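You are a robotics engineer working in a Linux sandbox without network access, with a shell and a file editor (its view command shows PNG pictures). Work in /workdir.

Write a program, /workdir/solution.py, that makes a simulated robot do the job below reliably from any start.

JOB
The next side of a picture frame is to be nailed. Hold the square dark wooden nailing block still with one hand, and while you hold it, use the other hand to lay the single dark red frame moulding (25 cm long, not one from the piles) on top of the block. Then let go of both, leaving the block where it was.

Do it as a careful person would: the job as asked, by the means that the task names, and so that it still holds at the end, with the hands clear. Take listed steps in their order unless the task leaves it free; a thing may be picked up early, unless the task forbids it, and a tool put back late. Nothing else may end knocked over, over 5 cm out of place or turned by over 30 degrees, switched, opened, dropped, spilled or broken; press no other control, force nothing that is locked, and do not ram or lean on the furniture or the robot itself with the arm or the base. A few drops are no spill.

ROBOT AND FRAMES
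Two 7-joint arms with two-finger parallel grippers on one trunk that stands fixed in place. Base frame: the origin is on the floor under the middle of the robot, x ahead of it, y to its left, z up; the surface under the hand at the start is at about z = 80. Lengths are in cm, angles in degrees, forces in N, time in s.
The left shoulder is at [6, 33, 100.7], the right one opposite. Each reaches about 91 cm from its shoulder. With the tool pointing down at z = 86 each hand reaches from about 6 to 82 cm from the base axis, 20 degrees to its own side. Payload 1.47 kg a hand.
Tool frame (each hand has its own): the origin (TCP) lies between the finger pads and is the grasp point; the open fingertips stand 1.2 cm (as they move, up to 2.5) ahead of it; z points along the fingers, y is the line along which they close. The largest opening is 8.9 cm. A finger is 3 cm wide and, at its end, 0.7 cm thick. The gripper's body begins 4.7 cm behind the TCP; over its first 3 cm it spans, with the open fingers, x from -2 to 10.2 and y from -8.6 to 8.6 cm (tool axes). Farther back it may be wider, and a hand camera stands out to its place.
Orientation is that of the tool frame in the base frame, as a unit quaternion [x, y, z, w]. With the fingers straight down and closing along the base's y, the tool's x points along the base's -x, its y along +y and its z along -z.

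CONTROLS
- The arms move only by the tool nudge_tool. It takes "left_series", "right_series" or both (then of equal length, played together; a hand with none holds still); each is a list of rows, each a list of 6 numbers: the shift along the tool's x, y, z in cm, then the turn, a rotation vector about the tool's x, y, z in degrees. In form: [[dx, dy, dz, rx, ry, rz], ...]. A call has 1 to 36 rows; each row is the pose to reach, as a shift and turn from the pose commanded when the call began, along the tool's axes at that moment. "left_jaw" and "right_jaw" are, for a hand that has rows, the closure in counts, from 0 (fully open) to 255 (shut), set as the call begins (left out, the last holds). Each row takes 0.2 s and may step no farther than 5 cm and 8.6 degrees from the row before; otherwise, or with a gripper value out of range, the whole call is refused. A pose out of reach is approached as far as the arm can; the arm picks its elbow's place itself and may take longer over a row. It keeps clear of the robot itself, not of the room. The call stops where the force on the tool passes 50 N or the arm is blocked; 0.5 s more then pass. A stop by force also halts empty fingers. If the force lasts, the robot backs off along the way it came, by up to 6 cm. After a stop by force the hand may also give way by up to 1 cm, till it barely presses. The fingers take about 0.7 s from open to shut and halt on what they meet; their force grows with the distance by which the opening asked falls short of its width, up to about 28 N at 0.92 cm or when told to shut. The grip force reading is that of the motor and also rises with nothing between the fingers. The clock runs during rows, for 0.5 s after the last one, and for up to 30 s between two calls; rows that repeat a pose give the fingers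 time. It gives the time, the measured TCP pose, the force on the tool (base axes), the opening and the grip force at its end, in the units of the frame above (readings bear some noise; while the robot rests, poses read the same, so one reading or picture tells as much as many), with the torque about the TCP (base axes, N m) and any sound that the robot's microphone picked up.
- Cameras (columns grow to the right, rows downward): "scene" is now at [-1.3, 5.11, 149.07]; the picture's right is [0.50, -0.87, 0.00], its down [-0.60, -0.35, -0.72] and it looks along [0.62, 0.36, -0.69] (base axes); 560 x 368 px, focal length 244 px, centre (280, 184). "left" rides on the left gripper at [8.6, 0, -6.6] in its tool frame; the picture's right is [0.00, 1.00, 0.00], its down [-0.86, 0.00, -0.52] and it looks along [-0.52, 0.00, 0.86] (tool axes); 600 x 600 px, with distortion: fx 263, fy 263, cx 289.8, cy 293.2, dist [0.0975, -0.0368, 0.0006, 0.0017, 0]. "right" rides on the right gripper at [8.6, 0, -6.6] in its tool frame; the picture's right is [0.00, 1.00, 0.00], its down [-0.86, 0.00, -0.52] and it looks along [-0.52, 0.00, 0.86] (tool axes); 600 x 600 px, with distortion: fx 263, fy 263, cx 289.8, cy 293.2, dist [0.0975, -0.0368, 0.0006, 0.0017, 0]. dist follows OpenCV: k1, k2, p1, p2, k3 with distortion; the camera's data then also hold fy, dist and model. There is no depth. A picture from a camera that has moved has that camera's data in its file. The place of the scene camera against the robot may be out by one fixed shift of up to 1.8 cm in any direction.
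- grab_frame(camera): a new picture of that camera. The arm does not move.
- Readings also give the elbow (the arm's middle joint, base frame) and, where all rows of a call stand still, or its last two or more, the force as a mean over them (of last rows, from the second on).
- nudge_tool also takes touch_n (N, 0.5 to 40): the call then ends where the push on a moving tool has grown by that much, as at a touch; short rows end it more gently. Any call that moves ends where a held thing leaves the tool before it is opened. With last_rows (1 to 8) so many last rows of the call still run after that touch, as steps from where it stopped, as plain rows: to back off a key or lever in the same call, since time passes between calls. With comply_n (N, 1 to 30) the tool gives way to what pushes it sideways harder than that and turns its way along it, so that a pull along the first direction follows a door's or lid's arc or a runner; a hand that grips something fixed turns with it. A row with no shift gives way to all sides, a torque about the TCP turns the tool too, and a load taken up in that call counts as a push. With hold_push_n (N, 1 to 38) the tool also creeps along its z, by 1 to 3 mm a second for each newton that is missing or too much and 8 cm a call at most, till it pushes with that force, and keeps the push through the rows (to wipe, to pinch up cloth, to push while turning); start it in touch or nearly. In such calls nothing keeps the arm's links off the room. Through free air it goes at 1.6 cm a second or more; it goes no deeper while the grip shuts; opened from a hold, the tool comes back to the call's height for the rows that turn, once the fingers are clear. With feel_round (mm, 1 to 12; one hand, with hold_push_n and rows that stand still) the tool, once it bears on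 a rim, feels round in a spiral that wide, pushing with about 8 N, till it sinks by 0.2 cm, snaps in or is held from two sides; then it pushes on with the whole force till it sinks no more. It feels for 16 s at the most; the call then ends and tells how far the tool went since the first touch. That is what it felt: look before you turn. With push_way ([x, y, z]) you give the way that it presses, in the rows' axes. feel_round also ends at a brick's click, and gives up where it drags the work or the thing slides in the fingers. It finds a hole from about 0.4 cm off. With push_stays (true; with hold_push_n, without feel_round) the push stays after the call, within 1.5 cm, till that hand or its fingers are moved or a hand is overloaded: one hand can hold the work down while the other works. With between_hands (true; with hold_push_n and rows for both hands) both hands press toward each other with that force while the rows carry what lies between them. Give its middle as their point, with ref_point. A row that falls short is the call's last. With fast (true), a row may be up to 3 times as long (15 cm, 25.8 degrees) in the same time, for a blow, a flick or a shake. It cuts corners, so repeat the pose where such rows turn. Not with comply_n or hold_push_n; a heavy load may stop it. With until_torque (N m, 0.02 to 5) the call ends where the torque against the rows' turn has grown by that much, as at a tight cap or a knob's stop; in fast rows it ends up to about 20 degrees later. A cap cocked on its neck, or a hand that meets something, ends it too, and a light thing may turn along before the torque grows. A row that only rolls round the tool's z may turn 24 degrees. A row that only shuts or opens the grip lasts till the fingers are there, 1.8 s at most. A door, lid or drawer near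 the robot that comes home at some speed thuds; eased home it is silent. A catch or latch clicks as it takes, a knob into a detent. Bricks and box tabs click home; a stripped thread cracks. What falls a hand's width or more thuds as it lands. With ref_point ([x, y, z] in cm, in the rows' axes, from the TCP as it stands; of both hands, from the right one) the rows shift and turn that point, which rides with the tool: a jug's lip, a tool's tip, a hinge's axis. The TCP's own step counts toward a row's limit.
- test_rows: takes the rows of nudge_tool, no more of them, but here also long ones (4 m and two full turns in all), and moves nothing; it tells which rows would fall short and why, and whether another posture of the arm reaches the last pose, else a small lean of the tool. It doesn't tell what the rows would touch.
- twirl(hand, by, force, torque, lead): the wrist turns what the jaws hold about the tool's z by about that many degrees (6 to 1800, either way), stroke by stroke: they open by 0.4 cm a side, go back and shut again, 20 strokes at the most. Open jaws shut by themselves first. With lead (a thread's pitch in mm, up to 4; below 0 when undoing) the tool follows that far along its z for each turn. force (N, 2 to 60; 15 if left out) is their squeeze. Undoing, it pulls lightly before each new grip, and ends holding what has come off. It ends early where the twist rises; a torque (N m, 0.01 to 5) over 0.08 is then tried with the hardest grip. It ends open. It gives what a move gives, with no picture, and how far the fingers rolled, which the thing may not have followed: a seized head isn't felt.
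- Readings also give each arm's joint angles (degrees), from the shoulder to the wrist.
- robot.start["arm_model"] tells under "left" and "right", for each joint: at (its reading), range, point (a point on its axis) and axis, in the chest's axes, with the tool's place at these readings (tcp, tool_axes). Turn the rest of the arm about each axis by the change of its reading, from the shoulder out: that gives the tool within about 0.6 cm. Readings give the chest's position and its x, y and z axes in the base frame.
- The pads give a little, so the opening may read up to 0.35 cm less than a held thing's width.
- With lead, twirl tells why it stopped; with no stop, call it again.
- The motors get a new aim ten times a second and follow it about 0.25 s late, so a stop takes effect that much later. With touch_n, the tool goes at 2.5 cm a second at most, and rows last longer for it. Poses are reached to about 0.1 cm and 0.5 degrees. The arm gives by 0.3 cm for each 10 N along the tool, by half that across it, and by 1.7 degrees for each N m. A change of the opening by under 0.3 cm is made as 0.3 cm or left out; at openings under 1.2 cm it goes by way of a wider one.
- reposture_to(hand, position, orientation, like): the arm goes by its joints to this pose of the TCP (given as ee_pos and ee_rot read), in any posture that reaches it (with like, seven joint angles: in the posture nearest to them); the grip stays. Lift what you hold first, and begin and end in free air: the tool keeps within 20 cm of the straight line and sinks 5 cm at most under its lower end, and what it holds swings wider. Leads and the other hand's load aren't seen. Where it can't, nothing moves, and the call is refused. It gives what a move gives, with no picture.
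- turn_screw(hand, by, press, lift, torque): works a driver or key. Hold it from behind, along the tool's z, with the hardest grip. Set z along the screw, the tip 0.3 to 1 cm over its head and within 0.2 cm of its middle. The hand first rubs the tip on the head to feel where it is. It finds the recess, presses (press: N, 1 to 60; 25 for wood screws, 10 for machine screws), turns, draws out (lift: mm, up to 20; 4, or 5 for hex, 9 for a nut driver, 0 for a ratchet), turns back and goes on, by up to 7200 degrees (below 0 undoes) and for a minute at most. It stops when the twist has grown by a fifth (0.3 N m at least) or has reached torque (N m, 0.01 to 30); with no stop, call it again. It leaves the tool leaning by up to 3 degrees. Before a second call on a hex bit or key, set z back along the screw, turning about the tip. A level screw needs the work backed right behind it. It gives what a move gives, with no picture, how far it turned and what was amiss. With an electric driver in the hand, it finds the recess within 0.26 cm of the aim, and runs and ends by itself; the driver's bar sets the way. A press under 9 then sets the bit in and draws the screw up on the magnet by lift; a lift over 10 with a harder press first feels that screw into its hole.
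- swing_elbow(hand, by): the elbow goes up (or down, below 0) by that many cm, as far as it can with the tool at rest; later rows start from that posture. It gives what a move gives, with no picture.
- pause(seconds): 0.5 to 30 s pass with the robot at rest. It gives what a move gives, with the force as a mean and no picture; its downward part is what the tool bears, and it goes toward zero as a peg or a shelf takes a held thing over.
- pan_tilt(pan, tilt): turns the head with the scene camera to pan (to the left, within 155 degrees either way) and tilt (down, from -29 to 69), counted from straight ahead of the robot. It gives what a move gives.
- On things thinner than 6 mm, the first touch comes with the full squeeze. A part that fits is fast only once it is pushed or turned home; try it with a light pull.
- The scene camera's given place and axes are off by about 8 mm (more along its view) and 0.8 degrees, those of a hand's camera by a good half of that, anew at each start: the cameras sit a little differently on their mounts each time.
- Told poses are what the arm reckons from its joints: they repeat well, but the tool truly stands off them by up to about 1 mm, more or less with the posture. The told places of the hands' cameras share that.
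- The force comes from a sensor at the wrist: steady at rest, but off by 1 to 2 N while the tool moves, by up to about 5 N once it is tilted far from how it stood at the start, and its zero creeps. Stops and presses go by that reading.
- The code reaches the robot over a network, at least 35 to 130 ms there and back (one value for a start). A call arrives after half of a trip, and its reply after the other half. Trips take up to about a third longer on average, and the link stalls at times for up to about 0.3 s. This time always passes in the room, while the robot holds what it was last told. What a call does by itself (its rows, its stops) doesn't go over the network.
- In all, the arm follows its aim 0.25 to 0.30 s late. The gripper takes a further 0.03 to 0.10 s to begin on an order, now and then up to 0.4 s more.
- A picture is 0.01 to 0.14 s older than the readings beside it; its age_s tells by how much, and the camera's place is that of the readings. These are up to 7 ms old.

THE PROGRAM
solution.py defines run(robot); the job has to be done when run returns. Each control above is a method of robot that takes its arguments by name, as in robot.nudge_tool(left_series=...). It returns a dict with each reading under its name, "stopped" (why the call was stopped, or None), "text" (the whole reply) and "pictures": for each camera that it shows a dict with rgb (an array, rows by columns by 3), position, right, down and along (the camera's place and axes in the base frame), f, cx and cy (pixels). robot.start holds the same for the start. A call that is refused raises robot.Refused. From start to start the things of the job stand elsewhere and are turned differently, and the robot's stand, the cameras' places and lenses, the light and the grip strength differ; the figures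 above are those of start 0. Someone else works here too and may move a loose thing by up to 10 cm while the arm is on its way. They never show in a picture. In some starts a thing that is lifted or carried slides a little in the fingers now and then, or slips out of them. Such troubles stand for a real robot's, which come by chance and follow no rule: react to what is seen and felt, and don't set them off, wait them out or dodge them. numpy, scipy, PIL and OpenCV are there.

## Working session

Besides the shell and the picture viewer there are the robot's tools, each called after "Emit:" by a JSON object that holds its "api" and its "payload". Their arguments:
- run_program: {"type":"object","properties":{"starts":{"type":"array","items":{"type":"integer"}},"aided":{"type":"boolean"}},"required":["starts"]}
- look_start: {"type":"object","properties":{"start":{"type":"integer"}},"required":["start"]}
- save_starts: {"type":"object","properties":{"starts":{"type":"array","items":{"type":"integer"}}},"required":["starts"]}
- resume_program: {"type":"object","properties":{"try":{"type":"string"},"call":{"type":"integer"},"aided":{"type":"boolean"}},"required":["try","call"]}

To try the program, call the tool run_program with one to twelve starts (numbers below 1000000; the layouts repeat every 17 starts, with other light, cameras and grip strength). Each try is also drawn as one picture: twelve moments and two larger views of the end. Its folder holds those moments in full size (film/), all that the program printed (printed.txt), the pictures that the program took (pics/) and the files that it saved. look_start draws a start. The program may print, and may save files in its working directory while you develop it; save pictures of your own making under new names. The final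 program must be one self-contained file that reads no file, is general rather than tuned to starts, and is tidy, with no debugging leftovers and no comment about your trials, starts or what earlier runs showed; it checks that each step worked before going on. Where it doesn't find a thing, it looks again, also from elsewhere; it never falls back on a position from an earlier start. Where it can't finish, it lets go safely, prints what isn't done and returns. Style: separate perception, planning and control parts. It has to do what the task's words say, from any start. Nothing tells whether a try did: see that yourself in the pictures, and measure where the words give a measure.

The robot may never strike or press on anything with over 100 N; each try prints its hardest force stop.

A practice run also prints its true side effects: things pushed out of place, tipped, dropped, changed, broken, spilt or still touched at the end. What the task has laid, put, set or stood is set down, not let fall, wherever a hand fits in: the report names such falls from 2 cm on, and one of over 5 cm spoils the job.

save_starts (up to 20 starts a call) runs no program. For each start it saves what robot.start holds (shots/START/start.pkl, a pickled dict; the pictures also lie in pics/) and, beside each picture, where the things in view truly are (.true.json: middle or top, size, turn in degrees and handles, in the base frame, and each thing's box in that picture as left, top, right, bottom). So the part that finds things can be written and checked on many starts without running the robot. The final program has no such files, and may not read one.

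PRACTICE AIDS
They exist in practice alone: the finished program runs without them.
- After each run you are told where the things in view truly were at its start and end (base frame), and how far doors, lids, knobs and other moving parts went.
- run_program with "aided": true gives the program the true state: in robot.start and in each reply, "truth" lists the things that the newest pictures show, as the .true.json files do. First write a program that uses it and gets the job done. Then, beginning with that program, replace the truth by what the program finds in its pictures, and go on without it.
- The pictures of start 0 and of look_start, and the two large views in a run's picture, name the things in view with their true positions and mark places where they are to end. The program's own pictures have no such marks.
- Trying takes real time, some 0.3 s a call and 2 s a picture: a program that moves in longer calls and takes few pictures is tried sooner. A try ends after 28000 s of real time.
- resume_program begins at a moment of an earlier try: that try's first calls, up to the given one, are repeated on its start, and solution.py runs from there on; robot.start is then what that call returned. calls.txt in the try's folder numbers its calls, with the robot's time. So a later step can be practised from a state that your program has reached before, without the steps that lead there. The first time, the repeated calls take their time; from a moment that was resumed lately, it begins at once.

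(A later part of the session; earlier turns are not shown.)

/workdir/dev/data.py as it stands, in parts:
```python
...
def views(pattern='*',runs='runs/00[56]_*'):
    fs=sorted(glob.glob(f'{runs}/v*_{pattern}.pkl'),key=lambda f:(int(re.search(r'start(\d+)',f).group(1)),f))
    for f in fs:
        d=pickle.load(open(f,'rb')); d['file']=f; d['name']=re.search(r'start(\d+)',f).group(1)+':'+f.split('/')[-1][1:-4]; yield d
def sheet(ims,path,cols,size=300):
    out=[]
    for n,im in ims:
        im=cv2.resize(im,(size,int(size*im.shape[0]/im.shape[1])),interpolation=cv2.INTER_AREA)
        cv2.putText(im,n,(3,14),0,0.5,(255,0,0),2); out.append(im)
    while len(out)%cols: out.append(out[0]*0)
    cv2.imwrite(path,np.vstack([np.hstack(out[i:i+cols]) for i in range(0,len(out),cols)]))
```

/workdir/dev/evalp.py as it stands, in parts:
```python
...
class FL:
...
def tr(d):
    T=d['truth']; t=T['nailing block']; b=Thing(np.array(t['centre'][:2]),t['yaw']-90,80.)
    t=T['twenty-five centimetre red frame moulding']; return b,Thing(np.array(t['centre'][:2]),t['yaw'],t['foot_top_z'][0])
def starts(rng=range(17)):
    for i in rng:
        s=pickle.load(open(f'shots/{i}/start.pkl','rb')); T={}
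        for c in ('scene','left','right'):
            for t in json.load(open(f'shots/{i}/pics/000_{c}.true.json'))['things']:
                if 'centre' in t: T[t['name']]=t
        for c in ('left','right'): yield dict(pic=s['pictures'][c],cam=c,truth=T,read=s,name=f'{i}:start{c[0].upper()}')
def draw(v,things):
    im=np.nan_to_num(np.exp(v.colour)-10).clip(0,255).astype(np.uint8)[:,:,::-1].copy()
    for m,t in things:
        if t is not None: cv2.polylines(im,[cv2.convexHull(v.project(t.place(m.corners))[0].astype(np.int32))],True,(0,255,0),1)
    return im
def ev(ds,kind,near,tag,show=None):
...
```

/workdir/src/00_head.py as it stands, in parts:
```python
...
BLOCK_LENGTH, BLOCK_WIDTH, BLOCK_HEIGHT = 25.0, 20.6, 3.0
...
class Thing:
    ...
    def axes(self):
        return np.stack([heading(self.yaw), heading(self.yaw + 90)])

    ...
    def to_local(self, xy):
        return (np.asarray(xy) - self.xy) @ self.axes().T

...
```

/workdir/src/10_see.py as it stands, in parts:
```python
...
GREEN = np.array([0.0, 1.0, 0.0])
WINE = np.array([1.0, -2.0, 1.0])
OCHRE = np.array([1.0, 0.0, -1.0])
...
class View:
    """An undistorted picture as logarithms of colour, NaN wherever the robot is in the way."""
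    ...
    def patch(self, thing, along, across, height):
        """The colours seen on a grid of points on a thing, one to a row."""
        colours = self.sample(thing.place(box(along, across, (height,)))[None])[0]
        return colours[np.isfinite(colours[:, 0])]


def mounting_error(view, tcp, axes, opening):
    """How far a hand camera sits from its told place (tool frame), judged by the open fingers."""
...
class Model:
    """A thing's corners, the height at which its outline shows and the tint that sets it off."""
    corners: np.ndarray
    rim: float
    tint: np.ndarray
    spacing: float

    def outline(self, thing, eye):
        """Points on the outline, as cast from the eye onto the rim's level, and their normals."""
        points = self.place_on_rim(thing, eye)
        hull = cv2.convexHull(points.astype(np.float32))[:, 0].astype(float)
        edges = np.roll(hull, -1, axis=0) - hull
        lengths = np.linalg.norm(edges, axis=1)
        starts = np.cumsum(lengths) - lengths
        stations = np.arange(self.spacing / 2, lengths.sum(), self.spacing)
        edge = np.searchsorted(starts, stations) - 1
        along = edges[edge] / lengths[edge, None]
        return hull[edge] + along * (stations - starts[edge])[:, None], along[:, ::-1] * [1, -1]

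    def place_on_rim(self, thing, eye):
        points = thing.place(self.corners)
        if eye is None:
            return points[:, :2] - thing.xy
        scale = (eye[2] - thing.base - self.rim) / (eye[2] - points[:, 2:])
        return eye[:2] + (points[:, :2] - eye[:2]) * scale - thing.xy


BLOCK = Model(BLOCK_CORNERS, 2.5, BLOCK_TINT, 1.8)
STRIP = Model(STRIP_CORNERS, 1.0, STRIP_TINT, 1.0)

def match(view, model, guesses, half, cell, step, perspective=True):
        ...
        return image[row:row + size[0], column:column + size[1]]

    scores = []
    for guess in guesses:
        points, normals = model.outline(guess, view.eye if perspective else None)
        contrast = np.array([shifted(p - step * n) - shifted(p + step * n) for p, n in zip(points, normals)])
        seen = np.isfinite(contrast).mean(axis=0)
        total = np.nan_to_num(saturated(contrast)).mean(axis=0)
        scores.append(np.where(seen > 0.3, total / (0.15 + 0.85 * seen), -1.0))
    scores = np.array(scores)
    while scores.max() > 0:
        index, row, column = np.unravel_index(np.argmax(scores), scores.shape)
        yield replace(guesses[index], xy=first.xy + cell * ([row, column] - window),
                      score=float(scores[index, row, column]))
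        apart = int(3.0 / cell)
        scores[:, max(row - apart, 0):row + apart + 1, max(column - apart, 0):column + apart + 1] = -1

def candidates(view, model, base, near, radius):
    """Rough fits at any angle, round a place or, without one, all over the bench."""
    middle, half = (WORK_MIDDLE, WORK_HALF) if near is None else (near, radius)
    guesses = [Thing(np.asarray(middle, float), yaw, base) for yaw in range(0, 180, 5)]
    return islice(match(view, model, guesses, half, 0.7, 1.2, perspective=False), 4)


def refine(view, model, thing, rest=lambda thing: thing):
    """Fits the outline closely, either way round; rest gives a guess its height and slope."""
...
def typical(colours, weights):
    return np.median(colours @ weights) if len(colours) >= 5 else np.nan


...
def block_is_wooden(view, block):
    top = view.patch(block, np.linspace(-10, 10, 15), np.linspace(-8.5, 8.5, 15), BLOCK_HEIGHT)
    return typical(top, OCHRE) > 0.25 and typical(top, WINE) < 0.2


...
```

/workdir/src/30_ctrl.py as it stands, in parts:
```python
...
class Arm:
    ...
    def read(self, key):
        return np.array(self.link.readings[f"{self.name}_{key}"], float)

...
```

```bash
cd /workdir && cat src/20_plan.py src/30_ctrl.py
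```

```text
# ----------------------------------------------------------------------------- planning

LAY_PITCHES = {30: 0.0, 40: 0.5, 50: 1.5, 15: 2.0, 0: 3.0}
TIP_CLEARANCE = 0.25
HOLD_INSET = 3.0
HOVER = 10.0
CARRY_LIFT = 2.5
LOOK_HEIGHT = 29.0
TOP_MIDDLE = np.array([LIP_WIDTH / 2, 0.0])
TOP_HALF = np.array([BLOCK_LENGTH - LIP_WIDTH, BLOCK_WIDTH]) / 2


def shortfall(value, wanted):
    return np.maximum(wanted - value, 0.0)


@dataclass(frozen=True)
class ArmShape:
    """Reach of one arm, and spheres that cover its hand and wrist."""
    shoulder: np.ndarray

    @property
    def side(self):
        return np.sign(self.shoulder[1])

    def outward(self, xy):
        return bearing(np.asarray(xy)[..., :2] - self.shoulder[:2])

    def wrist(self, poses):
        along = tool_axes(poses)[..., 2]
        neck = poses[..., :3] - TCP_TO_WRIST * along
        across = self.shoulder - neck
        across -= along * np.sum(across * along, axis=-1, keepdims=True)
        return neck + WRIST_OFFSET * across / np.linalg.norm(across, axis=-1, keepdims=True)

    def reach_cost(self, poses):
        """Zero for poses well in reach, infinite for those out of it."""
        wrist = self.wrist(poses)
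        stretch = np.linalg.norm(wrist - self.shoulder, axis=-1)
        roll = np.abs(poses[..., 3] - self.outward(wrist))
        cost = (0.4 * shortfall(ARM_LENGTH - stretch, 3.5) ** 2
                + 0.05 * shortfall(stretch, 28.0) ** 2 + (roll / 100) ** 4)
        return np.where((stretch < ARM_LENGTH - 0.5) & (stretch > 18) & (roll < 155), cost, np.inf)

    def spheres(self, poses, opening, loaded=False):
        """Centres and radii; with loaded, the moulding in the fingers is covered too."""
        finger, knuckle = opening / 2 + 0.3, 3.5 + 0.3 * opening
        local = np.array([
            [0, finger, 0.5, 1.8], [0, -finger, 0.5, 1.8],
            [0, knuckle, -6, 2.5], [0, -knuckle, -6, 2.5],
            [8, 0, -7, 3], [5, 0, -12, 3],
            [0, 0, -10, 5], [0, 0, -15, 5], [0, 0, -21, 5], [0, 0, -27, 5.5]])
        centres = poses[..., None, :3] + np.einsum("...ij,kj->...ki", tool_axes(poses), local[:, :3])
        wrist = self.wrist(poses)[..., None, :]
        inward = self.shoulder - wrist
        forearm = wrist + 8 * inward / np.linalg.norm(inward, axis=-1, keepdims=True)
        centres, radii = [centres, wrist, forearm], [*local[:, 3], 6.0, 5.5]
        if loaded:
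            stations = np.linspace(-11.5, 11.5, 9)[:, None]
            level = tool_axes(poses * [1, 1, 1, 1, 0])[..., None, :, 0]
            centres.append(poses[..., None, :3] + stations * level - [0, 0, 2])
            radii += [1.8] * len(stations)
        return np.concatenate(centres, axis=-2), np.array(radii)


def gap_between(first, second):
    """Smallest gap between two sets of spheres, for each pose of the first."""
    apart = np.linalg.norm(first[0][..., :, None, :] - second[0], axis=-1)
    return (apart - first[1][:, None] - second[1]).min(axis=(-2, -1))


def gap_cost(gap):
    return np.where(gap > 0.5, 0.5 * shortfall(gap, 5.0) ** 2, np.inf)


def hand_over(shape, xy, surface, yaw, pitch, opening):
    """Poses whose lowest finger corner is on the surface, as near to heading outward as yaw is."""
    outward = shape.outward(xy)
    yaw, z, pitch = np.broadcast_arrays(outward + wrap(yaw - outward),
                                        surface + tip_depth(opening, pitch), pitch)
    return np.concatenate([xy, np.stack([z, yaw, pitch], axis=-1)], axis=-1)


def lay_options(shape, block):
    """Poses that lay the moulding flat on the block's top, clear of its lip, and their costs."""
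    shifts = np.arange(-4.5, 4.6, 1.5)
    grid = np.array(list(product(shifts, shifts, np.arange(0, 360, 10), LAY_PITCHES)), float)
    shift, turn, pitch = grid[:, :2], grid[:, 2], grid[:, 3]
    extent = np.abs(heading(turn)) * STRIP_LENGTH / 2 + np.abs(heading(turn + 90)) * STRIP_WIDTH / 2
    lip_gap = TOP_HALF[0] + shift[:, 0] - extent[:, 0]
    overhang = np.maximum(np.abs(shift) + extent - TOP_HALF, 0).max(axis=1)
    poses = hand_over(shape, block.to_base(TOP_MIDDLE + shift),
                      block.base + BLOCK_HEIGHT + TIP_CLEARANCE, block.yaw + turn, pitch, STRIP_WIDTH)
    cost = (0.15 * np.sum(shift ** 2, axis=1) + 0.5 * overhang ** 2 + shortfall(lip_gap, 2.0) ** 2
            + np.array([LAY_PITCHES[p] for p in pitch])
            + np.maximum(shape.reach_cost(poses), shape.reach_cost(poses + [0, 0, CARRY_LIFT, 0, 0])))
    usable = np.isfinite(cost) & (lip_gap > 0.8)
    return poses[usable], cost[usable]


def plan_hold(holder, layer, block):
    """The pose that presses on the block and leaves the other hand the most room."""
    lays, lay_cost = lay_options(layer, block)
    if not len(lays):
        raise Trouble("the block's top is out of reach")
    good = np.argsort(lay_cost)[:250]
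    laying, lay_cost = layer.spheres(lays[good], GRASP_OPENING, loaded=True), lay_cost[good]
    best, best_cost = None, np.inf
    for spot, turn, pitch in product(product((-1, 0, 1), repeat=2), (0, -25, 25), (30, 40, 50)):
        xy = block.to_base(TOP_MIDDLE + spot * (TOP_HALF - HOLD_INSET))
        pose = hand_over(holder, xy, block.base + BLOCK_HEIGHT, holder.outward(xy) + turn, pitch, 0)
        cost = (holder.reach_cost(np.array([pose, raised(pose, HOVER)])).max()
                + abs(turn) / 50 + (pitch - 30) / 30)
        if cost < best_cost:
            gap = gap_between(laying, holder.spheres(pose, 0))
            cost += np.min(lay_cost + gap_cost(gap) - 0.1 * np.minimum(gap, 8))
            if cost < best_cost:
                best, best_cost = pose, cost
    if best is None:
        raise Trouble("there is no place to hold the block that leaves room for the other hand")
    return best


class Surroundings:
    """What a moving hand has to keep clear of: the other hand and tall things on the bench."""

    def __init__(self, shape, other_hand, heights):
        self.shape, self.other_hand, self.heights = shape, other_hand, heights

    def cost(self, poses, opening, loaded=False):
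        spheres = self.shape.spheres(poses, opening, loaded)
        return (self.shape.reach_cost(poses) + gap_cost(gap_between(spheres, self.other_hand))
                + 0.5 * shortfall(self.heights.gap(*spheres), 4.0) ** 2)

    def route(self, start, end, opening, loaded=False):
        """The clearest of a few ways between two poses, and its cost."""
        def blend(place, turn):
            return start + (end - start) * [place, place, place, turn, turn]

        ways = [[end], [blend(0, 1), end], [blend(1, 0), end]]
        for place, back, aside in product((0.25, 0.5), (0, 8, 16), (0, -7, 7)):
            detour = [-back, aside, 0, 0, 0]
            ways.append([blend(place, 0) + detour, blend(place, 1) + detour, end])
        costs = []
        for way in ways:
            poses = interpolate([start, *way], 3.0, 10.0)
            costs.append(self.cost(poses, opening, loaded).max() + 0.03 * len(poses))
        return ways[int(np.argmin(costs))], min(costs)


@dataclass(frozen=True)
class Transfer:
    grasp: np.ndarray
    carry: list
    lay: np.ndarray


def plan_transfer(around, strip, block):
    """Grasp, way and laying pose; both ends share a pitch, so the moulding stays level."""
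    lays, lay_cost = lay_options(around.shape, block)
    lay_cost = lay_cost + around.cost(lays, GRASP_OPENING, loaded=True)
    options = []
    for pitch, yaw in product(LAY_PITCHES, (strip.yaw, strip.yaw + 180)):
        grasp = hand_over(around.shape, strip.xy, strip.base + TIP_CLEARANCE, yaw, pitch, STRIP_WIDTH)
        descent = interpolate([raised(grasp, HOVER), grasp], 2.5, 10.0)
        costs = (np.where(lays[:, 4] == pitch, lay_cost, np.inf) + np.abs(lays[:, 3] - grasp[3]) / 120
                 + around.cost(descent, GRASP_OPENING).max())
        if np.isfinite(costs).any():
            options.append((costs.min(), grasp, lays[np.argmin(costs)]))
    best, best_cost = None, np.inf
    for cost, grasp, lay in sorted(options, key=lambda option: option[0]):
        if cost < best_cost:
            above = raised(lay, CARRY_LIFT)
            lifted = raised(grasp, above[2] - grasp[2])
            way, way_cost = around.route(lifted, above, STRIP_WIDTH, loaded=True)
            if cost + way_cost < best_cost:
                best, best_cost = Transfer(grasp, [lifted, *way], lay), cost + way_cost
    if best is None:
        raise Trouble("there is no clear way to take the moulding and lay it on the block")
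    return best


def plan_look(shape, xy, table, other_hand):
    """A pose high over the bench from which the hand's camera sees the place well."""
    grid = np.array(list(product(np.arange(10, 46, 4), np.arange(0, 31, 5), (30, 45))), float)
    back, aside, pitch = grid.T
    x = np.maximum(xy[0] - back, 36.0)
    poses = np.stack(np.broadcast_arrays(x, xy[1] + shape.side * aside, table + LOOK_HEIGHT, 0, pitch), axis=1)
    gap = gap_between(shape.spheres(poses, FULL_OPENING), other_hand)
    cost = (((back - 14) / 8) ** 2 + (aside / 8) ** 2 + (pitch - 30) / 10
            + shape.reach_cost(poses) + gap_cost(gap - 2))
    if not np.isfinite(cost).any():
        raise Trouble("there is no pose to look from")
    return poses[np.argmin(cost)]


def park_pose(shape, table):
    return np.array([44.0, shape.side * 28.0, table + LOOK_HEIGHT, 0.0, 20.0])


def lies_on_block(strip, block):
    middle = block.to_local(strip.xy) - TOP_MIDDLE
    return bool(np.all(np.abs(middle) < TOP_HALF - 4.0))


# ----------------------------------------------------------------------------- control

MAX_ROWS = 36


class Link:
    """The robot and its newest readings."""

    def __init__(self, robot):
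        self.robot, self.readings = robot, robot.start

    def nudge(self, **arguments):
        try:
            self.readings = self.robot.nudge_tool(**arguments)
        except self.robot.Refused as refusal:
            raise Trouble(f"a move was refused: {refusal}") from None
        return self.readings["stopped"]

    def pause(self, seconds=0.5):
        self.readings = self.robot.pause(seconds=seconds)

    def picture(self, camera):
        return self.robot.grab_frame(camera=camera)["pictures"][camera]


class Arm:
    def __init__(self, link, name):
        self.link, self.name = link, name
        joint = link.robot.start["arm_model"][name]["point"][0]
        self.shape = ArmShape(np.add(link.readings["chest position"], joint))

    def read(self, key):
        return np.array(self.link.readings[f"{self.name}_{key}"], float)

    @property
    def opening(self):
        return float(self.read("gripper_width"))

    @property
    def axes(self):
        return Rotation.from_quat(self.read("ee_rot")).as_matrix()

    @property
    def pose(self):
        """The measured pose, its yaw counted the way the last joint is wound."""
        position, axes = self.read("ee_pos"), self.axes
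        yaw = np.degrees(np.arctan2(axes[0, 1], -axes[1, 1]))
        wound = self.shape.outward(position) + self.shape.side * self.read("joint angles")[6]
        pitch = np.degrees(np.arctan2(axes[2, 0], -axes[2, 2]))
        return np.array([*position, wound + wrap(yaw - wound), pitch])

    def spheres(self):
        return self.shape.spheres(self.pose, self.opening)

    def send(self, rows, opening=None, **options):
        if opening is not None:
            options[f"{self.name}_jaw"] = int(round(255 * (1 - opening / FULL_OPENING)))
        return self.link.nudge(**{f"{self.name}_series": rows}, **options)

    def follow(self, way, step, turn, **options):
        """Runs along the waypoints; tells why the arm stopped early, or None."""
        poses = interpolate([self.pose, *way], step, turn)
        for part in np.array_split(poses, -(-len(poses) // MAX_ROWS)):
            axes = self.axes
            shifts = (part[:, :3] - self.read("ee_pos")) @ axes
            turns = Rotation.from_matrix(axes.T @ tool_axes(part)).as_rotvec(degrees=True)
            stopped = self.send(np.hstack([shifts, turns]).tolist(), **options)
            if stopped:
                return stopped
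        return None

    def is_at(self, pose):
        error = self.pose - pose
        return np.linalg.norm(error[:3]) < 0.6 and np.linalg.norm(error[3:]) < 2.5

    def move(self, *way, step=3.5, turn=7.0, **options):
        """Goes through free air and checks that the hand has arrived."""
        stopped = self.follow(way, step, turn, **options)
        if not stopped and not self.is_at(way[-1]):
            stopped = self.follow(way[-1:], step, turn)
        if stopped or not self.is_at(way[-1]):
            raise Trouble(f"the {self.name} hand did not arrive: {stopped or 'it fell short'}")

    def lower(self, pose, force):
        """Goes slowly towards the pose; tells whether a touch ended the move."""
        return self.follow([pose], 0.4, 2.0, touch_n=force) is not None

    def set_opening(self, opening):
        self.send([[0.0] * 6] * 4, opening=opening)

    def press_down(self, force):
        down = self.axes.T @ [0.0, 0.0, -1.0]
        self.send([[0.0] * 6] * 8, hold_push_n=force, push_way=down.tolist(), push_stays=True)

    def upward_force(self):
        return self.read("wrist_force")[2]
```

```bash
cd /workdir && cat dev/aided1.py dev/evalp.py dev/data.py
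```

```text
import pickle
class NoHeights:
    def gap(self,c,r): return np.full(c.shape[:-2],99.)
def run(robot):
    import sys; sys.stdout=open("log.txt","w",buffering=1)
    link=Link(robot); L,R=Arm(link,'left'),Arm(link,'right'); T={}; n=[0]
    def upd(r):
        for t in r.get('truth',[]):
            if 'centre' in t: T[t['name']]=t
    upd(robot.start)
    def pic(cam,tag):
        r=robot.grab_frame(camera=cam); upd(r); n[0]+=1
        pickle.dump({'pic':r['pictures'][cam],'cam':cam,'truth':dict(T),'read':{k:v for k,v in link.readings.items() if k not in('pictures','truth')}},open(f'v{n[0]:02d}_{tag}.pkl','wb'))
        print(tag,'b',blk(),'m',mld(),'tilt',T['twenty-five centimetre red frame moulding']['tilt'],'F',R.read('wrist_force'),'w',L.opening)
    def blk():
        t=T['nailing block']; return Thing(np.array(t['centre'][:2]),t['yaw']-90,80.)
    def mld():
        t=T['twenty-five centimetre red frame moulding']; return Thing(np.array(t['centre'][:2]),t['yaw'],t['foot_top_z'][0])
    for a in (L,R): a.move(park_pose(a.shape,80))
    pic('left','parkL'); pic('right','parkR')
    R.move(plan_look(R.shape,blk().xy,80,L.spheres())); pic('right','lookB')
    for k in range(3):
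        b=blk(); hold=plan_hold(R.shape,L.shape,b); print('hold',hold.round(1))
        R.move(raised(hold,HOVER)); pic('right','hoverB')
        if blk().is_near(b,1,4): break
    R.move(raised(hold,1.5),opening=0); R.set_opening(0)
    t=R.lower(raised(hold,-1),3); print('touch',t,(R.pose-hold).round(2))
    R.press_down(12); print('press',(R.pose-hold).round(2),R.read('wrist_force'),[l for l in link.readings['text'].split('\n') if not l.startswith(('left','right_','time','chest','head'))])
    pic('right','held')
    for attempt in range(3):
        L.move(plan_look(L.shape,mld().xy,80,R.spheres()),opening=FULL_OPENING); pic('left','lookM')
        around=Surroundings(L.shape,R.spheres(),NoHeights())
        for k in range(3):
            m=mld(); tr=plan_transfer(around,m,blk()); print('plan',tr.grasp.round(1),np.round(tr.carry,1).tolist(),tr.lay.round(1))
            h=raised(tr.grasp,HOVER); L.move(raised(h,max(0,L.pose[2]-h[2]-8)),h); pic('left','hoverM')
            if not mld().is_near(m,0.7,4): continue
            L.move(raised(tr.grasp,3),opening=GRASP_OPENING); t=L.lower(tr.grasp,4); print('touch',t,(L.pose-tr.grasp).round(2)); pic('left','around')
            if mld().is_near(m,0.7,4): break
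            L.move(h)
        L.set_opening(0); print('grip',L.opening,L.read('grasp_force'),L.read('wrist_force'),(L.pose-tr.grasp).round(2))
        try:
            L.move(tr.carry[0],step=1.5); pic('left','lifted')
            L.move(*tr.carry[1:],step=2,turn=6); pic('left','above'); pic('right','aboveR')
        except Trouble as e: print('TROUBLE',e)
        if L.opening<1:
            pic('left','lost'); L.move(raised(L.pose,10),opening=FULL_OPENING); continue
        t=L.lower(raised(tr.lay,-0.6),4); print('lay',t,link.readings['stopped'],(L.pose-tr.lay).round(2),L.read('wrist_force')); pic('left','down')
        L.set_opening(5.5)
        L.move(raised(L.pose,4),step=1); L.move(raised(tr.lay,HOVER)-[3,0,0,0,0],opening=FULL_OPENING); pic('left','laid'); pic('right','laidR')
        break
    L.move(raised(L.pose,8)-[8,0,0,0,0],park_pose(L.shape,80))
    R.move(raised(R.pose,3),step=1); R.move(plan_look(R.shape,blk().xy,80,L.spheres()),opening=FULL_OPENING); pic('right','end')
    print('tower',T.get('mini drawer tower'))
import sys,time,json; sys.path.insert(0,'dev')
from data import *
exec(''.join(open(f'src/{n}.py').read() for n in ('00_head','10_see','20_plan','30_ctrl')))
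class FL:
    def __init__(s,read):
        s.readings=read; s.robot=s; s.start={'arm_model':{'left':{'point':[[6,33,0]]},'right':{'point':[[6,-33,0]]}}}
DIRS=np.array([d for d in product((-1,0,1),repeat=3) if any(d)],float); DIRS/=np.linalg.norm(DIRS,axis=1)[:,None]
def mkview(d):
    l=FL(d['read']); a=Arm(l,d['cam']); o=Arm(l,'left' if d['cam']=='right' else 'right')
    parts=[a.read('ee_pos')+p@a.axes.T for p in own_hand_parts(a.opening)]
    parts+=[c+DIRS*(r+0.8) for c,r in zip(*o.spheres())]
    return View(d['pic'],parts)
def tr(d):
    T=d['truth']; t=T['nailing block']; b=Thing(np.array(t['centre'][:2]),t['yaw']-90,80.)
    t=T['twenty-five centimetre red frame moulding']; return b,Thing(np.array(t['centre'][:2]),t['yaw'],t['foot_top_z'][0])
def starts(rng=range(17)):
    for i in rng:
        s=pickle.load(open(f'shots/{i}/start.pkl','rb')); T={}
        for c in ('scene','left','right'):
            for t in json.load(open(f'shots/{i}/pics/000_{c}.true.json'))['things']:
                if 'centre' in t: T[t['name']]=t
        for c in ('left','right'): yield dict(pic=s['pictures'][c],cam=c,truth=T,read=s,name=f'{i}:start{c[0].upper()}')
def draw(v,things):
    im=np.nan_to_num(np.exp(v.colour)-10).clip(0,255).astype(np.uint8)[:,:,::-1].copy()
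    for m,t in things:
        if t is not None: cv2.polylines(im,[cv2.convexHull(v.project(t.place(m.corners))[0].astype(np.int32))],True,(0,255,0),1)
    return im
def ev(ds,kind,near,tag,show=None):
    R=[];bad=[];t0=time.time()
    for d in ds:
        v=mkview(d); b,m=tr(d)
        if kind=='b': f=find_block(v,80.,replace(b,xy=b.xy+[3,-2],yaw=b.yaw+180) if near else None); t=b
        else: f=find_strip(v,b,replace(m,xy=m.xy+[3,-2]) if near else None); t=m
        if show is not None: show.append((d['name'],draw(v,[(BLOCK if kind=='b' else STRIP,f)])))
        if f is None: bad.append(d['name']+' none'); continue
        e=t.to_local(f.xy); ey=wrap(f.yaw-t.yaw,360 if kind=='b' else 180)
        if np.linalg.norm(e)>1.5 or abs(ey)>4: bad.append(f"{d['name']} e={e.round(1)} {ey:.0f} s={f.score:.2f}")
        else: R.append([*e,ey,f.score])
    R=np.array(R).reshape(-1,4); n=len(R)+len(bad)
    print(f'{tag} {kind} n={n} t={(time.time()-t0)/max(n,1):.2f}', *(['mean',R.mean(0).round(2),'max',np.abs(R[:,:3]).max(0).round(2),'minscore',R[:,3].min().round(2)] if len(R) else []),bad,flush=True)
if __name__=='__main__':
    for tag,kind,near in (('lookB','b',0),('hoverB','b',1),('held','b',1),('aboveR','b',1),('laidR','b',1),('end','b',1),('lookM','m',0),('hoverM','m',1),('around','m',1),('laid','m',1),('end','m',1)):
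        ev(views(tag),kind,near,tag)
    ev([d for d in starts() if d['cam']=='right'],'b',0,'start'); ev([d for d in starts() if d['cam']=='left'],'m',0,'start')
import pickle,glob,re,cv2,numpy as np
def views(pattern='*',runs='runs/00[56]_*'):
    fs=sorted(glob.glob(f'{runs}/v*_{pattern}.pkl'),key=lambda f:(int(re.search(r'start(\d+)',f).group(1)),f))
    for f in fs:
        d=pickle.load(open(f,'rb')); d['file']=f; d['name']=re.search(r'start(\d+)',f).group(1)+':'+f.split('/')[-1][1:-4]; yield d
def sheet(ims,path,cols,size=300):
    out=[]
    for n,im in ims:
        im=cv2.resize(im,(size,int(size*im.shape[0]/im.shape[1])),interpolation=cv2.INTER_AREA)
        cv2.putText(im,n,(3,14),0,0.5,(255,0,0),2); out.append(im)
    while len(out)%cols: out.append(out[0]*0)
    cv2.imwrite(path,np.vstack([np.hstack(out[i:i+cols]) for i in range(0,len(out),cols)]))
```

View /workdir/start0/pics/000_scene.png

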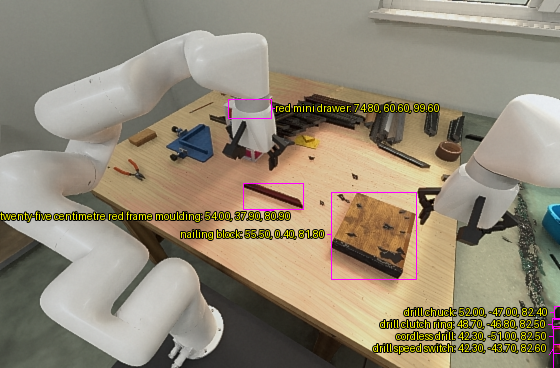

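```bash
cd /workdir && cat dev/st.py; ls runs/006_start4 runs/006_start4/film; cat shots/0/pics/000_scene.true.json | head -c 3000; python3 - <<'E'
import sys; sys.path.insert(0,'dev')
from data import *
ims=[(d['name'],d['pic']['rgb'][:,:,::-1].copy()) for d in views('parkL')]
sheet(ims,'dev/v.png',5,300)
E
```

```text
import sys; sys.path.insert(0,'dev')
from evalp import *
np.set_printoptions(precision=2,suppress=True,linewidth=200)
A=[]
for s in list(range(13))+[15]:
  for cam,tags in (('left',('parkL','lookM')),('right',('parkR','lookB'))):
    out=[]
    for d in [x for x in starts([s]) if x['cam']==cam]+[next(views(t,f'runs/00[56]_start{s}')) for t in tags]:
        a=Arm(FL(d['read']),cam); out.append(mounting_error(View(d['pic']),a.read('ee_pos'),a.axes,a.opening))
    if s<6: print(s,cam,*[f'{o[0]} {o[1]:.2f}' for o in out])
    A.append([[*o[0],o[1]] for o in out])
A=np.array(A); print(A.mean(0),A.std(0)); print('spread',np.ptp(A[:,:,:3],axis=1).max(0), 'minscore',A[:,:,3].min(0))
runs/006_start4:
calls.txt
film
film.png
log.txt
pics
printed.txt
solution.py
v01_parkL.pkl
v02_parkR.pkl
v03_lookB.pkl
v04_hoverB.pkl
v05_held.pkl
v06_lookM.pkl
v07_hoverM.pkl
v08_around.pkl
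v09_hoverM.pkl
v10_around.pkl
v11_lifted.pkl
v12_above.pkl
v13_aboveR.pkl
v14_down.pkl
v15_laid.pkl
v16_laidR.pkl
v17_end.pkl

runs/006_start4/film:
00_0s.png
01_6s.png
02_12s.png
03_17s.png
04_24s.png
05_30s.png
06_35s.png
07_41s.png
08_47s.png
09_53s.png
10_59s.png
11_64s.png
{"time_s": 0.0, "things": [{"name": "nailing block", "centre": [55.5, 0.4, 81.8], "size": [20.6, 25.0, 3.7], "yaw": 89.0, "tilt": 0, "foot_top_z": [80.0, 83.7], "box": [331, 192, 416, 279]}, {"name": "twenty-five centimetre red frame moulding", "centre": [54.0, 37.9, 80.9], "size": [25.1, 3.0, 1.8], "yaw": -87.0, "tilt": 0, "foot_top_z": [80.0, 81.8], "box": [243, 183, 303, 209]}, {"name": "nailing block", "top": [56.3, 0.4, 83.0], "size": [19.0, 22.0], "yaw": 88.0}, {"name": "drill speed switch", "centre": [42.3, -43.7, 82.6], "handles": [[42.3, -43.3, 82.6]], "moves": "slides", "axis": [1.0, -0.06, -0.01], "now": 0.0, "shut_open": [0.0, 1.0], "box": [553, 344, 560, 353]}, {"name": "drill clutch ring", "centre": [48.7, -46.8, 82.5], "handles": [[48.4, -46.8, 82.5]], "moves": "turns", "axis": [1.0, -0.06, -0.01], "pivot": [48.4, -46.8, 82.5], "now": -0.0, "shut_open": [0.0, 288.0], "box": [552, 318, 560, 328]}, {"name": "drill chuck", "centre": [52.0, -47.0, 82.4], "moves": "turns", "axis": [1.0, -0.06, -0.01], "pivot": [52.4, -47.0, 82.4], "now": -0.0, "shut_open": [0.0, 360.0], "box": [554, 306, 560, 319]}, {"name": "cordless drill", "centre": [42.3, -51.0, 82.5], "size": [10.0, 5.2, 14.4], "yaw": -3.0, "tilt": 90, "foot_top_z": [79.9, 85.2], "box": [553, 326, 560, 368]}, {"name": "red mini drawer", "centre": [74.8, 60.6, 99.6], "handles": [[74.8, 53.8, 102.2]], "moves": "slides", "axis": [0.0, -1.0, 0.0], "now": 0.0, "shut_open": [0.0, 8.8], "box": [228, 99, 271, 118]}]}
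```

View /workdir/dev/v.png

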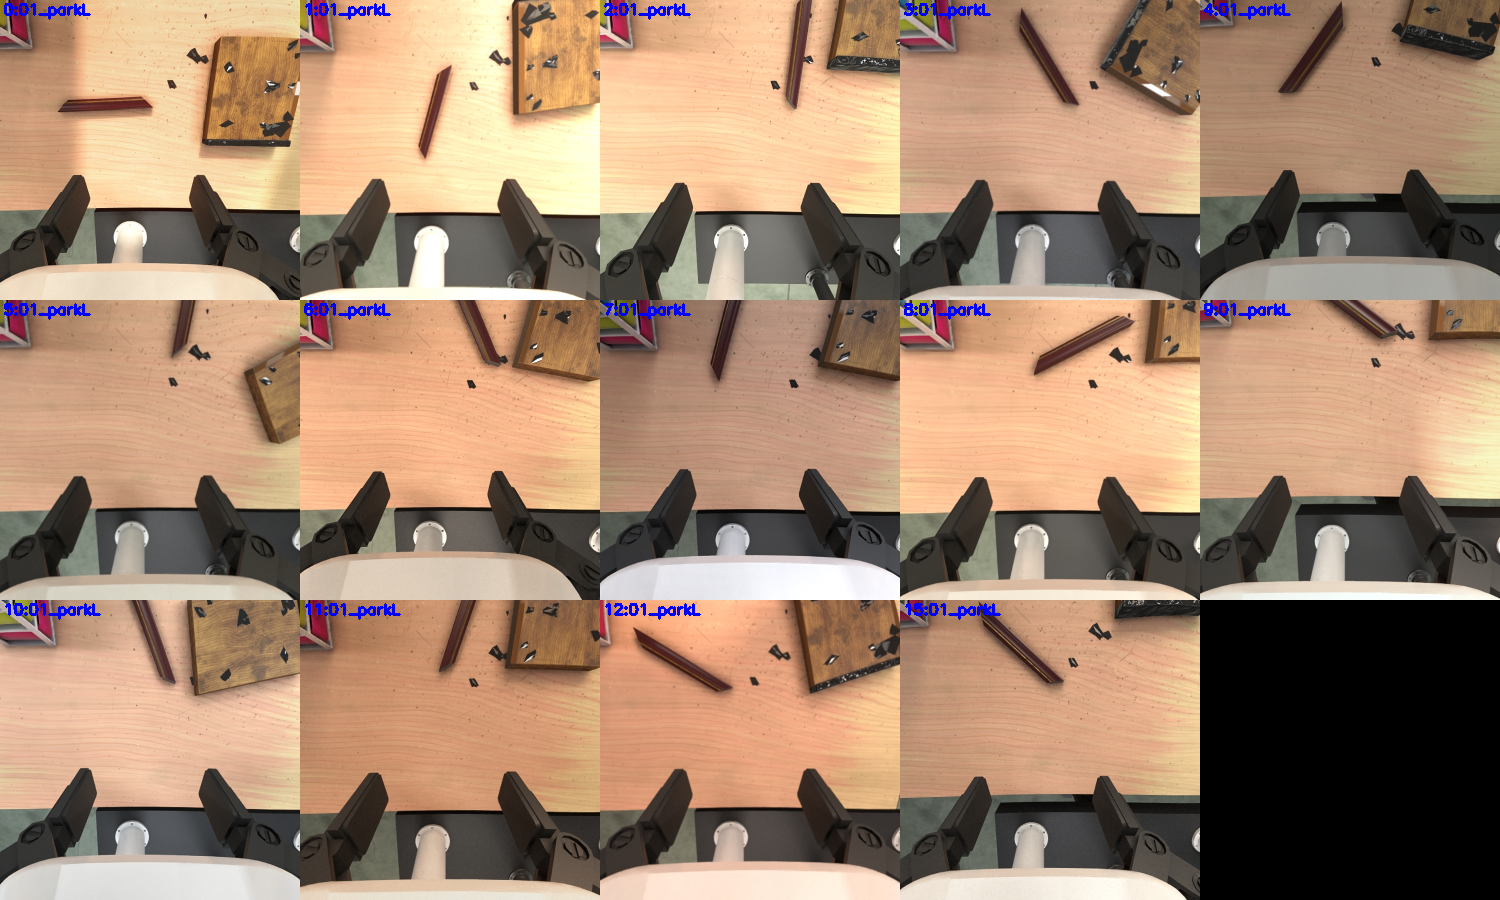

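```bash
cd /workdir && python3 - <<'E'
import re
s=open('dev/evalp.py').read()
s=s.replace("""def mkview(d):
""","""CAL={}; USE=[True]; BIAS=np.zeros(3)
def cal(d):
    if 'file' not in d or not USE[0]: return np.zeros(3)
    key=(d['file'].rsplit('/',1)[0],d['cam'])
    if key not in CAL:
        e=next(views('lookM' if d['cam']=='left' else 'lookB',key[0])); a=Arm(FL(e['read']),e['cam'])
        CAL[key]=mounting_error(View(e['pic']),a.read('ee_pos'),a.axes,a.opening)
    return CAL[key][0]-BIAS
def mkview(d):
""").replace("return View(d['pic'],parts)","return View(d['pic'],parts,a.axes@cal(d))")
s=s.replace("'max',np.abs","'sd',R[:,:3].std(0).round(2),'max',np.abs").replace("e=t.to_local(f.xy)","e=f.xy-t.xy")
open('dev/evalp.py','w').write(s)
E
cat > dev/st.py <<'E'
import sys; sys.path.insert(0,'dev')
from evalp import *
for use in (False,True):
    USE[0]=use; print('calibrated',use)
    for tag,kind,near in (('lookB','b',0),('hoverB','b',1),('end','b',1),('lookM','m',0),('hoverM','m',1),('around','m',1),('laid','m',1),('end','m',1)):
        ev(views(tag),kind,near,tag)
E
python3 dev/st.py
```

```text
calibrated False
lookB b n=14 t=0.33 mean [-0.01  0.05  0.38  0.64] sd [0.38 0.35 0.52] max [0.83 0.7  1.  ] minscore 0.56 ['7:03_lookB e=[ 2.2 43.7] 172 s=0.60']
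hoverB b n=14 t=0.22 mean [-0.06 -0.01  0.23  0.62] sd [0.3  0.46 0.72] max [0.65 1.   2.  ] minscore 0.49 ['15:04_hoverB none']
end b n=14 t=0.21 mean [0.05 0.01 0.32 0.65] sd [0.36 0.31 0.75] max [0.63 0.67 1.5 ] minscore 0.55 []
lookM m n=17 t=0.31 mean [ 0.19  0.15 -0.03  0.89] sd [0.36 0.36 0.53] max [0.96 0.87 1.  ] minscore 0.86 []
hoverM m n=19 t=0.22 mean [-0.01  0.04  0.13  0.9 ] sd [0.34 0.38 0.7 ] max [0.77 0.73 1.  ] minscore 0.86 []
around m n=19 t=0.21 mean [ 0.3  -0.03  0.37  0.84] sd [0.39 0.58 1.1 ] max [1.1  1.47 3.5 ] minscore 0.7 []
laid m n=14 t=0.21 mean [0.01 0.05 0.42 0.76] sd [0.47 0.37 0.58] max [1.21 1.05 1.5 ] minscore 0.69 ['10:17_laid e=[-2.5  2. ] 0 s=0.72']
end m n=14 t=0.21 mean [ 0.17  0.13 -0.07  0.76] sd [0.55 0.39 0.56] max [0.94 0.91 1.  ] minscore 0.64 []
calibrated True
lookB b n=14 t=0.35 mean [-0.15  0.14  0.11  0.67] sd [0.21 0.22 0.54] max [0.56 0.5  1.  ] minscore 0.57 []
hoverB b n=14 t=0.22 mean [-0.15 -0.02  0.04  0.64] sd [0.2  0.15 0.72] max [0.67 0.33 1.5 ] minscore 0.51 []
end b n=14 t=0.21 mean [-0.19  0.14 -0.04  0.67] sd [0.19 0.2  0.48] max [0.44 0.47 1.  ] minscore 0.57 []
lookM m n=17 t=0.35 mean [-0.02  0.1   0.    0.88] sd [0.26 0.16 0.45] max [0.46 0.38 1.  ] minscore 0.86 []
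hoverM m n=19 t=0.22 mean [-0.11  0.05 -0.08  0.89] sd [0.16 0.18 0.59] max [0.4  0.52 1.  ] minscore 0.86 []
around m n=19 t=0.23 mean [ 0.07 -0.01  0.21  0.83] sd [0.21 0.25 1.25] max [0.53 0.62 3.5 ] minscore 0.68 []
laid m n=14 t=0.22 mean [-0.02  0.13  0.38  0.77] sd [0.23 0.27 0.54] max [0.42 0.57 1.5 ] minscore 0.71 ['10:17_laid e=[-1.2  1.2] 0 s=0.77', '15:13_laid e=[-1.8  1.3] 0 s=0.72']
end m n=14 t=0.21 mean [-0.01  0.14 -0.07  0.76] sd [0.23 0.23 0.56] max [0.49 0.45 1.  ] minscore 0.65 []
```

```bash
cd /workdir && cat > dev/st.py <<'E'
import sys; sys.path.insert(0,'dev')
from evalp import *
USE[0]=False
ims=[]
for d in views('lookB'):
    v=mkview(d); b,m=tr(d)
    fits=[refine(v,BLOCK,r) for r in candidates(v,BLOCK,80.,None,0)]
    print(d['name'],[(f.xy.round(0).tolist(),round(f.score,2),bool(block_is_wooden(v,f))) for f in fits])
    ims.append((d['name'],draw(v,[(BLOCK,f) for f in fits if f.score>0.45])))
sheet(ims,'dev/v.png',5,320)
E
python3 dev/st.py
```

```text
0:03_lookB [([56.0, 0.0], 0.78, True), ([56.0, 0.0], 0.78, True), ([58.0, 3.0], 0.43, True), ([37.0, -50.0], 0.14, False)]
1:03_lookB [([65.0, 1.0], 0.55, True), ([65.0, 1.0], 0.56, True), ([77.0, -50.0], 0.27, False), ([89.0, -35.0], 0.45, False)]
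2:03_lookB [([74.0, -3.0], 0.75, True), ([70.0, -52.0], 0.41, False), ([79.0, -52.0], 0.43, False), ([86.0, -52.0], 0.38, False)]
3:03_lookB [([66.0, -2.0], 0.57, True), ([90.0, -42.0], 0.45, False), ([91.0, -39.0], 0.44, False), ([59.0, 36.0], 0.45, True)]
4:03_lookB [([78.0, 2.0], 0.69, True), ([95.0, -33.0], 0.37, False), ([73.0, 44.0], 0.32, True), ([81.0, 4.0], 0.34, True)]
5:03_lookB [([57.0, -13.0], 0.62, True), ([40.0, -53.0], 0.37, False), ([78.0, 26.0], 0.45, True), ([78.0, 29.0], 0.44, True)]
6:03_lookB [([74.0, -2.0], 0.71, True), ([71.0, -52.0], 0.43, False), ([78.0, -52.0], 0.43, False), ([87.0, -53.0], 0.36, False)]
7:03_lookB [([74.0, -3.0], 0.58, True), ([76.0, 41.0], 0.6, True), ([74.0, -3.0], 0.59, True), ([74.0, 44.0], 0.47, True)]
8:03_lookB [([76.0, -7.0], 0.59, True), ([77.0, -55.0], 0.49, False), ([74.0, -55.0], 0.41, False), ([76.0, -57.0], 0.38, False)]
9:03_lookB [([81.0, -1.0], 0.59, True), ([65.0, 33.0], 0.53, True), ([81.0, -1.0], 0.59, True), ([83.0, -50.0], 0.36, False)]
10:03_lookB [([68.0, 4.0], 0.68, True), ([88.0, -40.0], 0.46, False), ([91.0, -37.0], 0.43, False), ([86.0, -39.0], 0.39, False)]
11:03_lookB [([74.0, 2.0], 0.56, True), ([74.0, -48.0], 0.13, False), ([74.0, -48.0], 0.13, False), ([62.0, -49.0], 0.23, False)]
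12:03_lookB [([71.0, 4.0], 0.72, True), ([73.0, -46.0], 0.14, False), ([74.0, -46.0], 0.14, False), ([63.0, -44.0], 0.18, False)]
15:03_lookB [([85.0, 1.0], 0.56, True), ([62.0, 44.0], 0.34, True), ([85.0, 1.0], 0.48, True), ([94.0, -36.0], 0.33, False)]
```

View /workdir/dev/v.png

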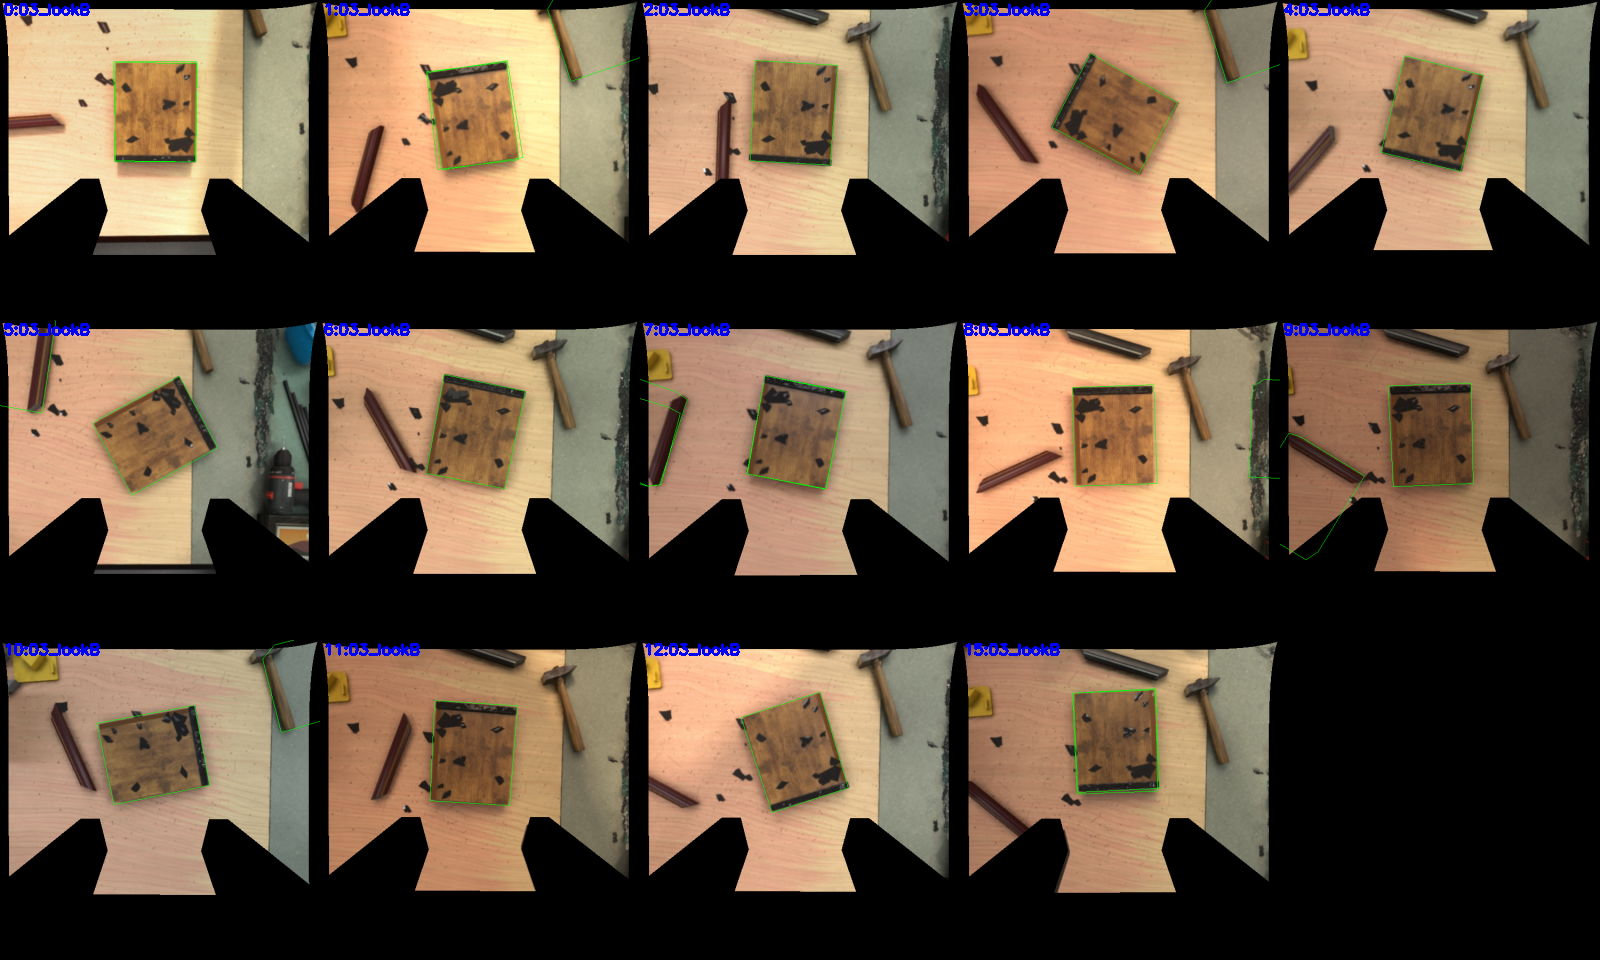

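```bash
cd /workdir && python3 - <<'E'
s=open('src/10_see.py').read()
s=s.replace('''    tint: np.ndarray
    spacing: float
''','''    tint: np.ndarray
    spacing: float
    least_seen: float
''').replace("BLOCK_TINT, 1.8)","BLOCK_TINT, 1.8, 0.5)").replace("STRIP_TINT, 1.0)","STRIP_TINT, 1.0, 0.35)").replace("seen > 0.3,","seen > model.least_seen,")
s=s.replace('''    top = view.patch(block, np.linspace(-10, 10, 15), np.linspace(-8.5, 8.5, 15), BLOCK_HEIGHT)
    return typical(top, OCHRE) > 0.25 and typical(top, WINE) < 0.2
''','''    """Its top has to be brown, and darker than the bench beside it."""
    along = np.linspace(-10, 10, 15)
    top = view.patch(block, along, np.linspace(-8.5, 8.5, 15), BLOCK_HEIGHT)
    beside = view.patch(block, along, (-15, -13.5, 13.5, 15), 0.0)
    return (typical(top, OCHRE) > 0.25 and typical(top, WINE) < 0.2
            and typical(beside, GREEN) - typical(top, GREEN) > 0.15)
''')
open('src/10_see.py','w').write(s)
E
cat > dev/st.py <<'E'
import sys; sys.path.insert(0,'dev')
from evalp import *
for tag,kind,near in (('lookB','b',0),('hoverB','b',1),('end','b',1),('lookM','b',1),('laid','b',1),('around','m',1)):
    ev(views(tag),kind,near,tag)
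ev([d for d in starts() if d['cam']=='right'],'b',0,'start'); ev([d for d in starts() if d['cam']=='left'],'m',0,'start')
ims=[(d['name'],draw(mkview(d),[])) for d in list(views('lookM'))[:12]]+[(d['name'],draw(mkview(d),[])) for d in starts(range(8)) if d['cam']=='left']
sheet(ims,'dev/v.png',5,320)
E
python3 dev/st.py
```

```text
lookB b n=14 t=0.46 mean [-0.17  0.12  0.25  0.67] sd [0.21 0.21 0.59] max [0.56 0.5  1.  ] minscore 0.58 []
hoverB b n=14 t=0.28 mean [-0.15 -0.02  0.04  0.64] sd [0.2  0.15 0.72] max [0.67 0.33 1.5 ] minscore 0.51 []
end b n=14 t=0.27 mean [-0.19  0.14 -0.04  0.67] sd [0.19 0.2  0.48] max [0.44 0.47 1.  ] minscore 0.57 []
lookM b n=17 t=0.32 mean [-0.2   0.21 -0.14  0.67] sd [0.18 0.2  0.79] max [0.47 0.7  1.5 ] minscore 0.55 ['3:06_lookM e=[-0.7 -0.9] -179 s=0.48', '5:06_lookM none', '15:06_lookM none']
laid b n=14 t=0.26 mean [0.01 0.18 0.12 0.65] sd [0.19 0.24 0.96] max [0.36 0.47 2.  ] minscore 0.55 ['4:15_laid e=[2.5 2.1] -91 s=0.55', '15:13_laid e=[1.8 2.9] -90 s=0.56']
around m n=19 t=0.27 mean [0.09 0.03 0.03 0.84] sd [0.2  0.21 1.01] max [0.53 0.4  2.  ] minscore 0.71 ['4:08_around e=[ 0.7 -1.6] 9 s=0.52']
start b n=17 t=0.40 mean [-0.23 -0.13 -0.14  0.61] sd [0.53 0.32 0.58] max [1.45 0.56 1.  ] minscore 0.48 ['11:startR none', '15:startR none', '16:startR none']
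start m n=17 t=0.40 mean [ 0.2  -0.16 -0.04  0.79] sd [0.62 0.4  0.58] max [1.28 0.89 1.5 ] minscore 0.7 ['5:startL none', '11:startL none', '16:startL e=[1.1 1.4] 0 s=0.72']
```

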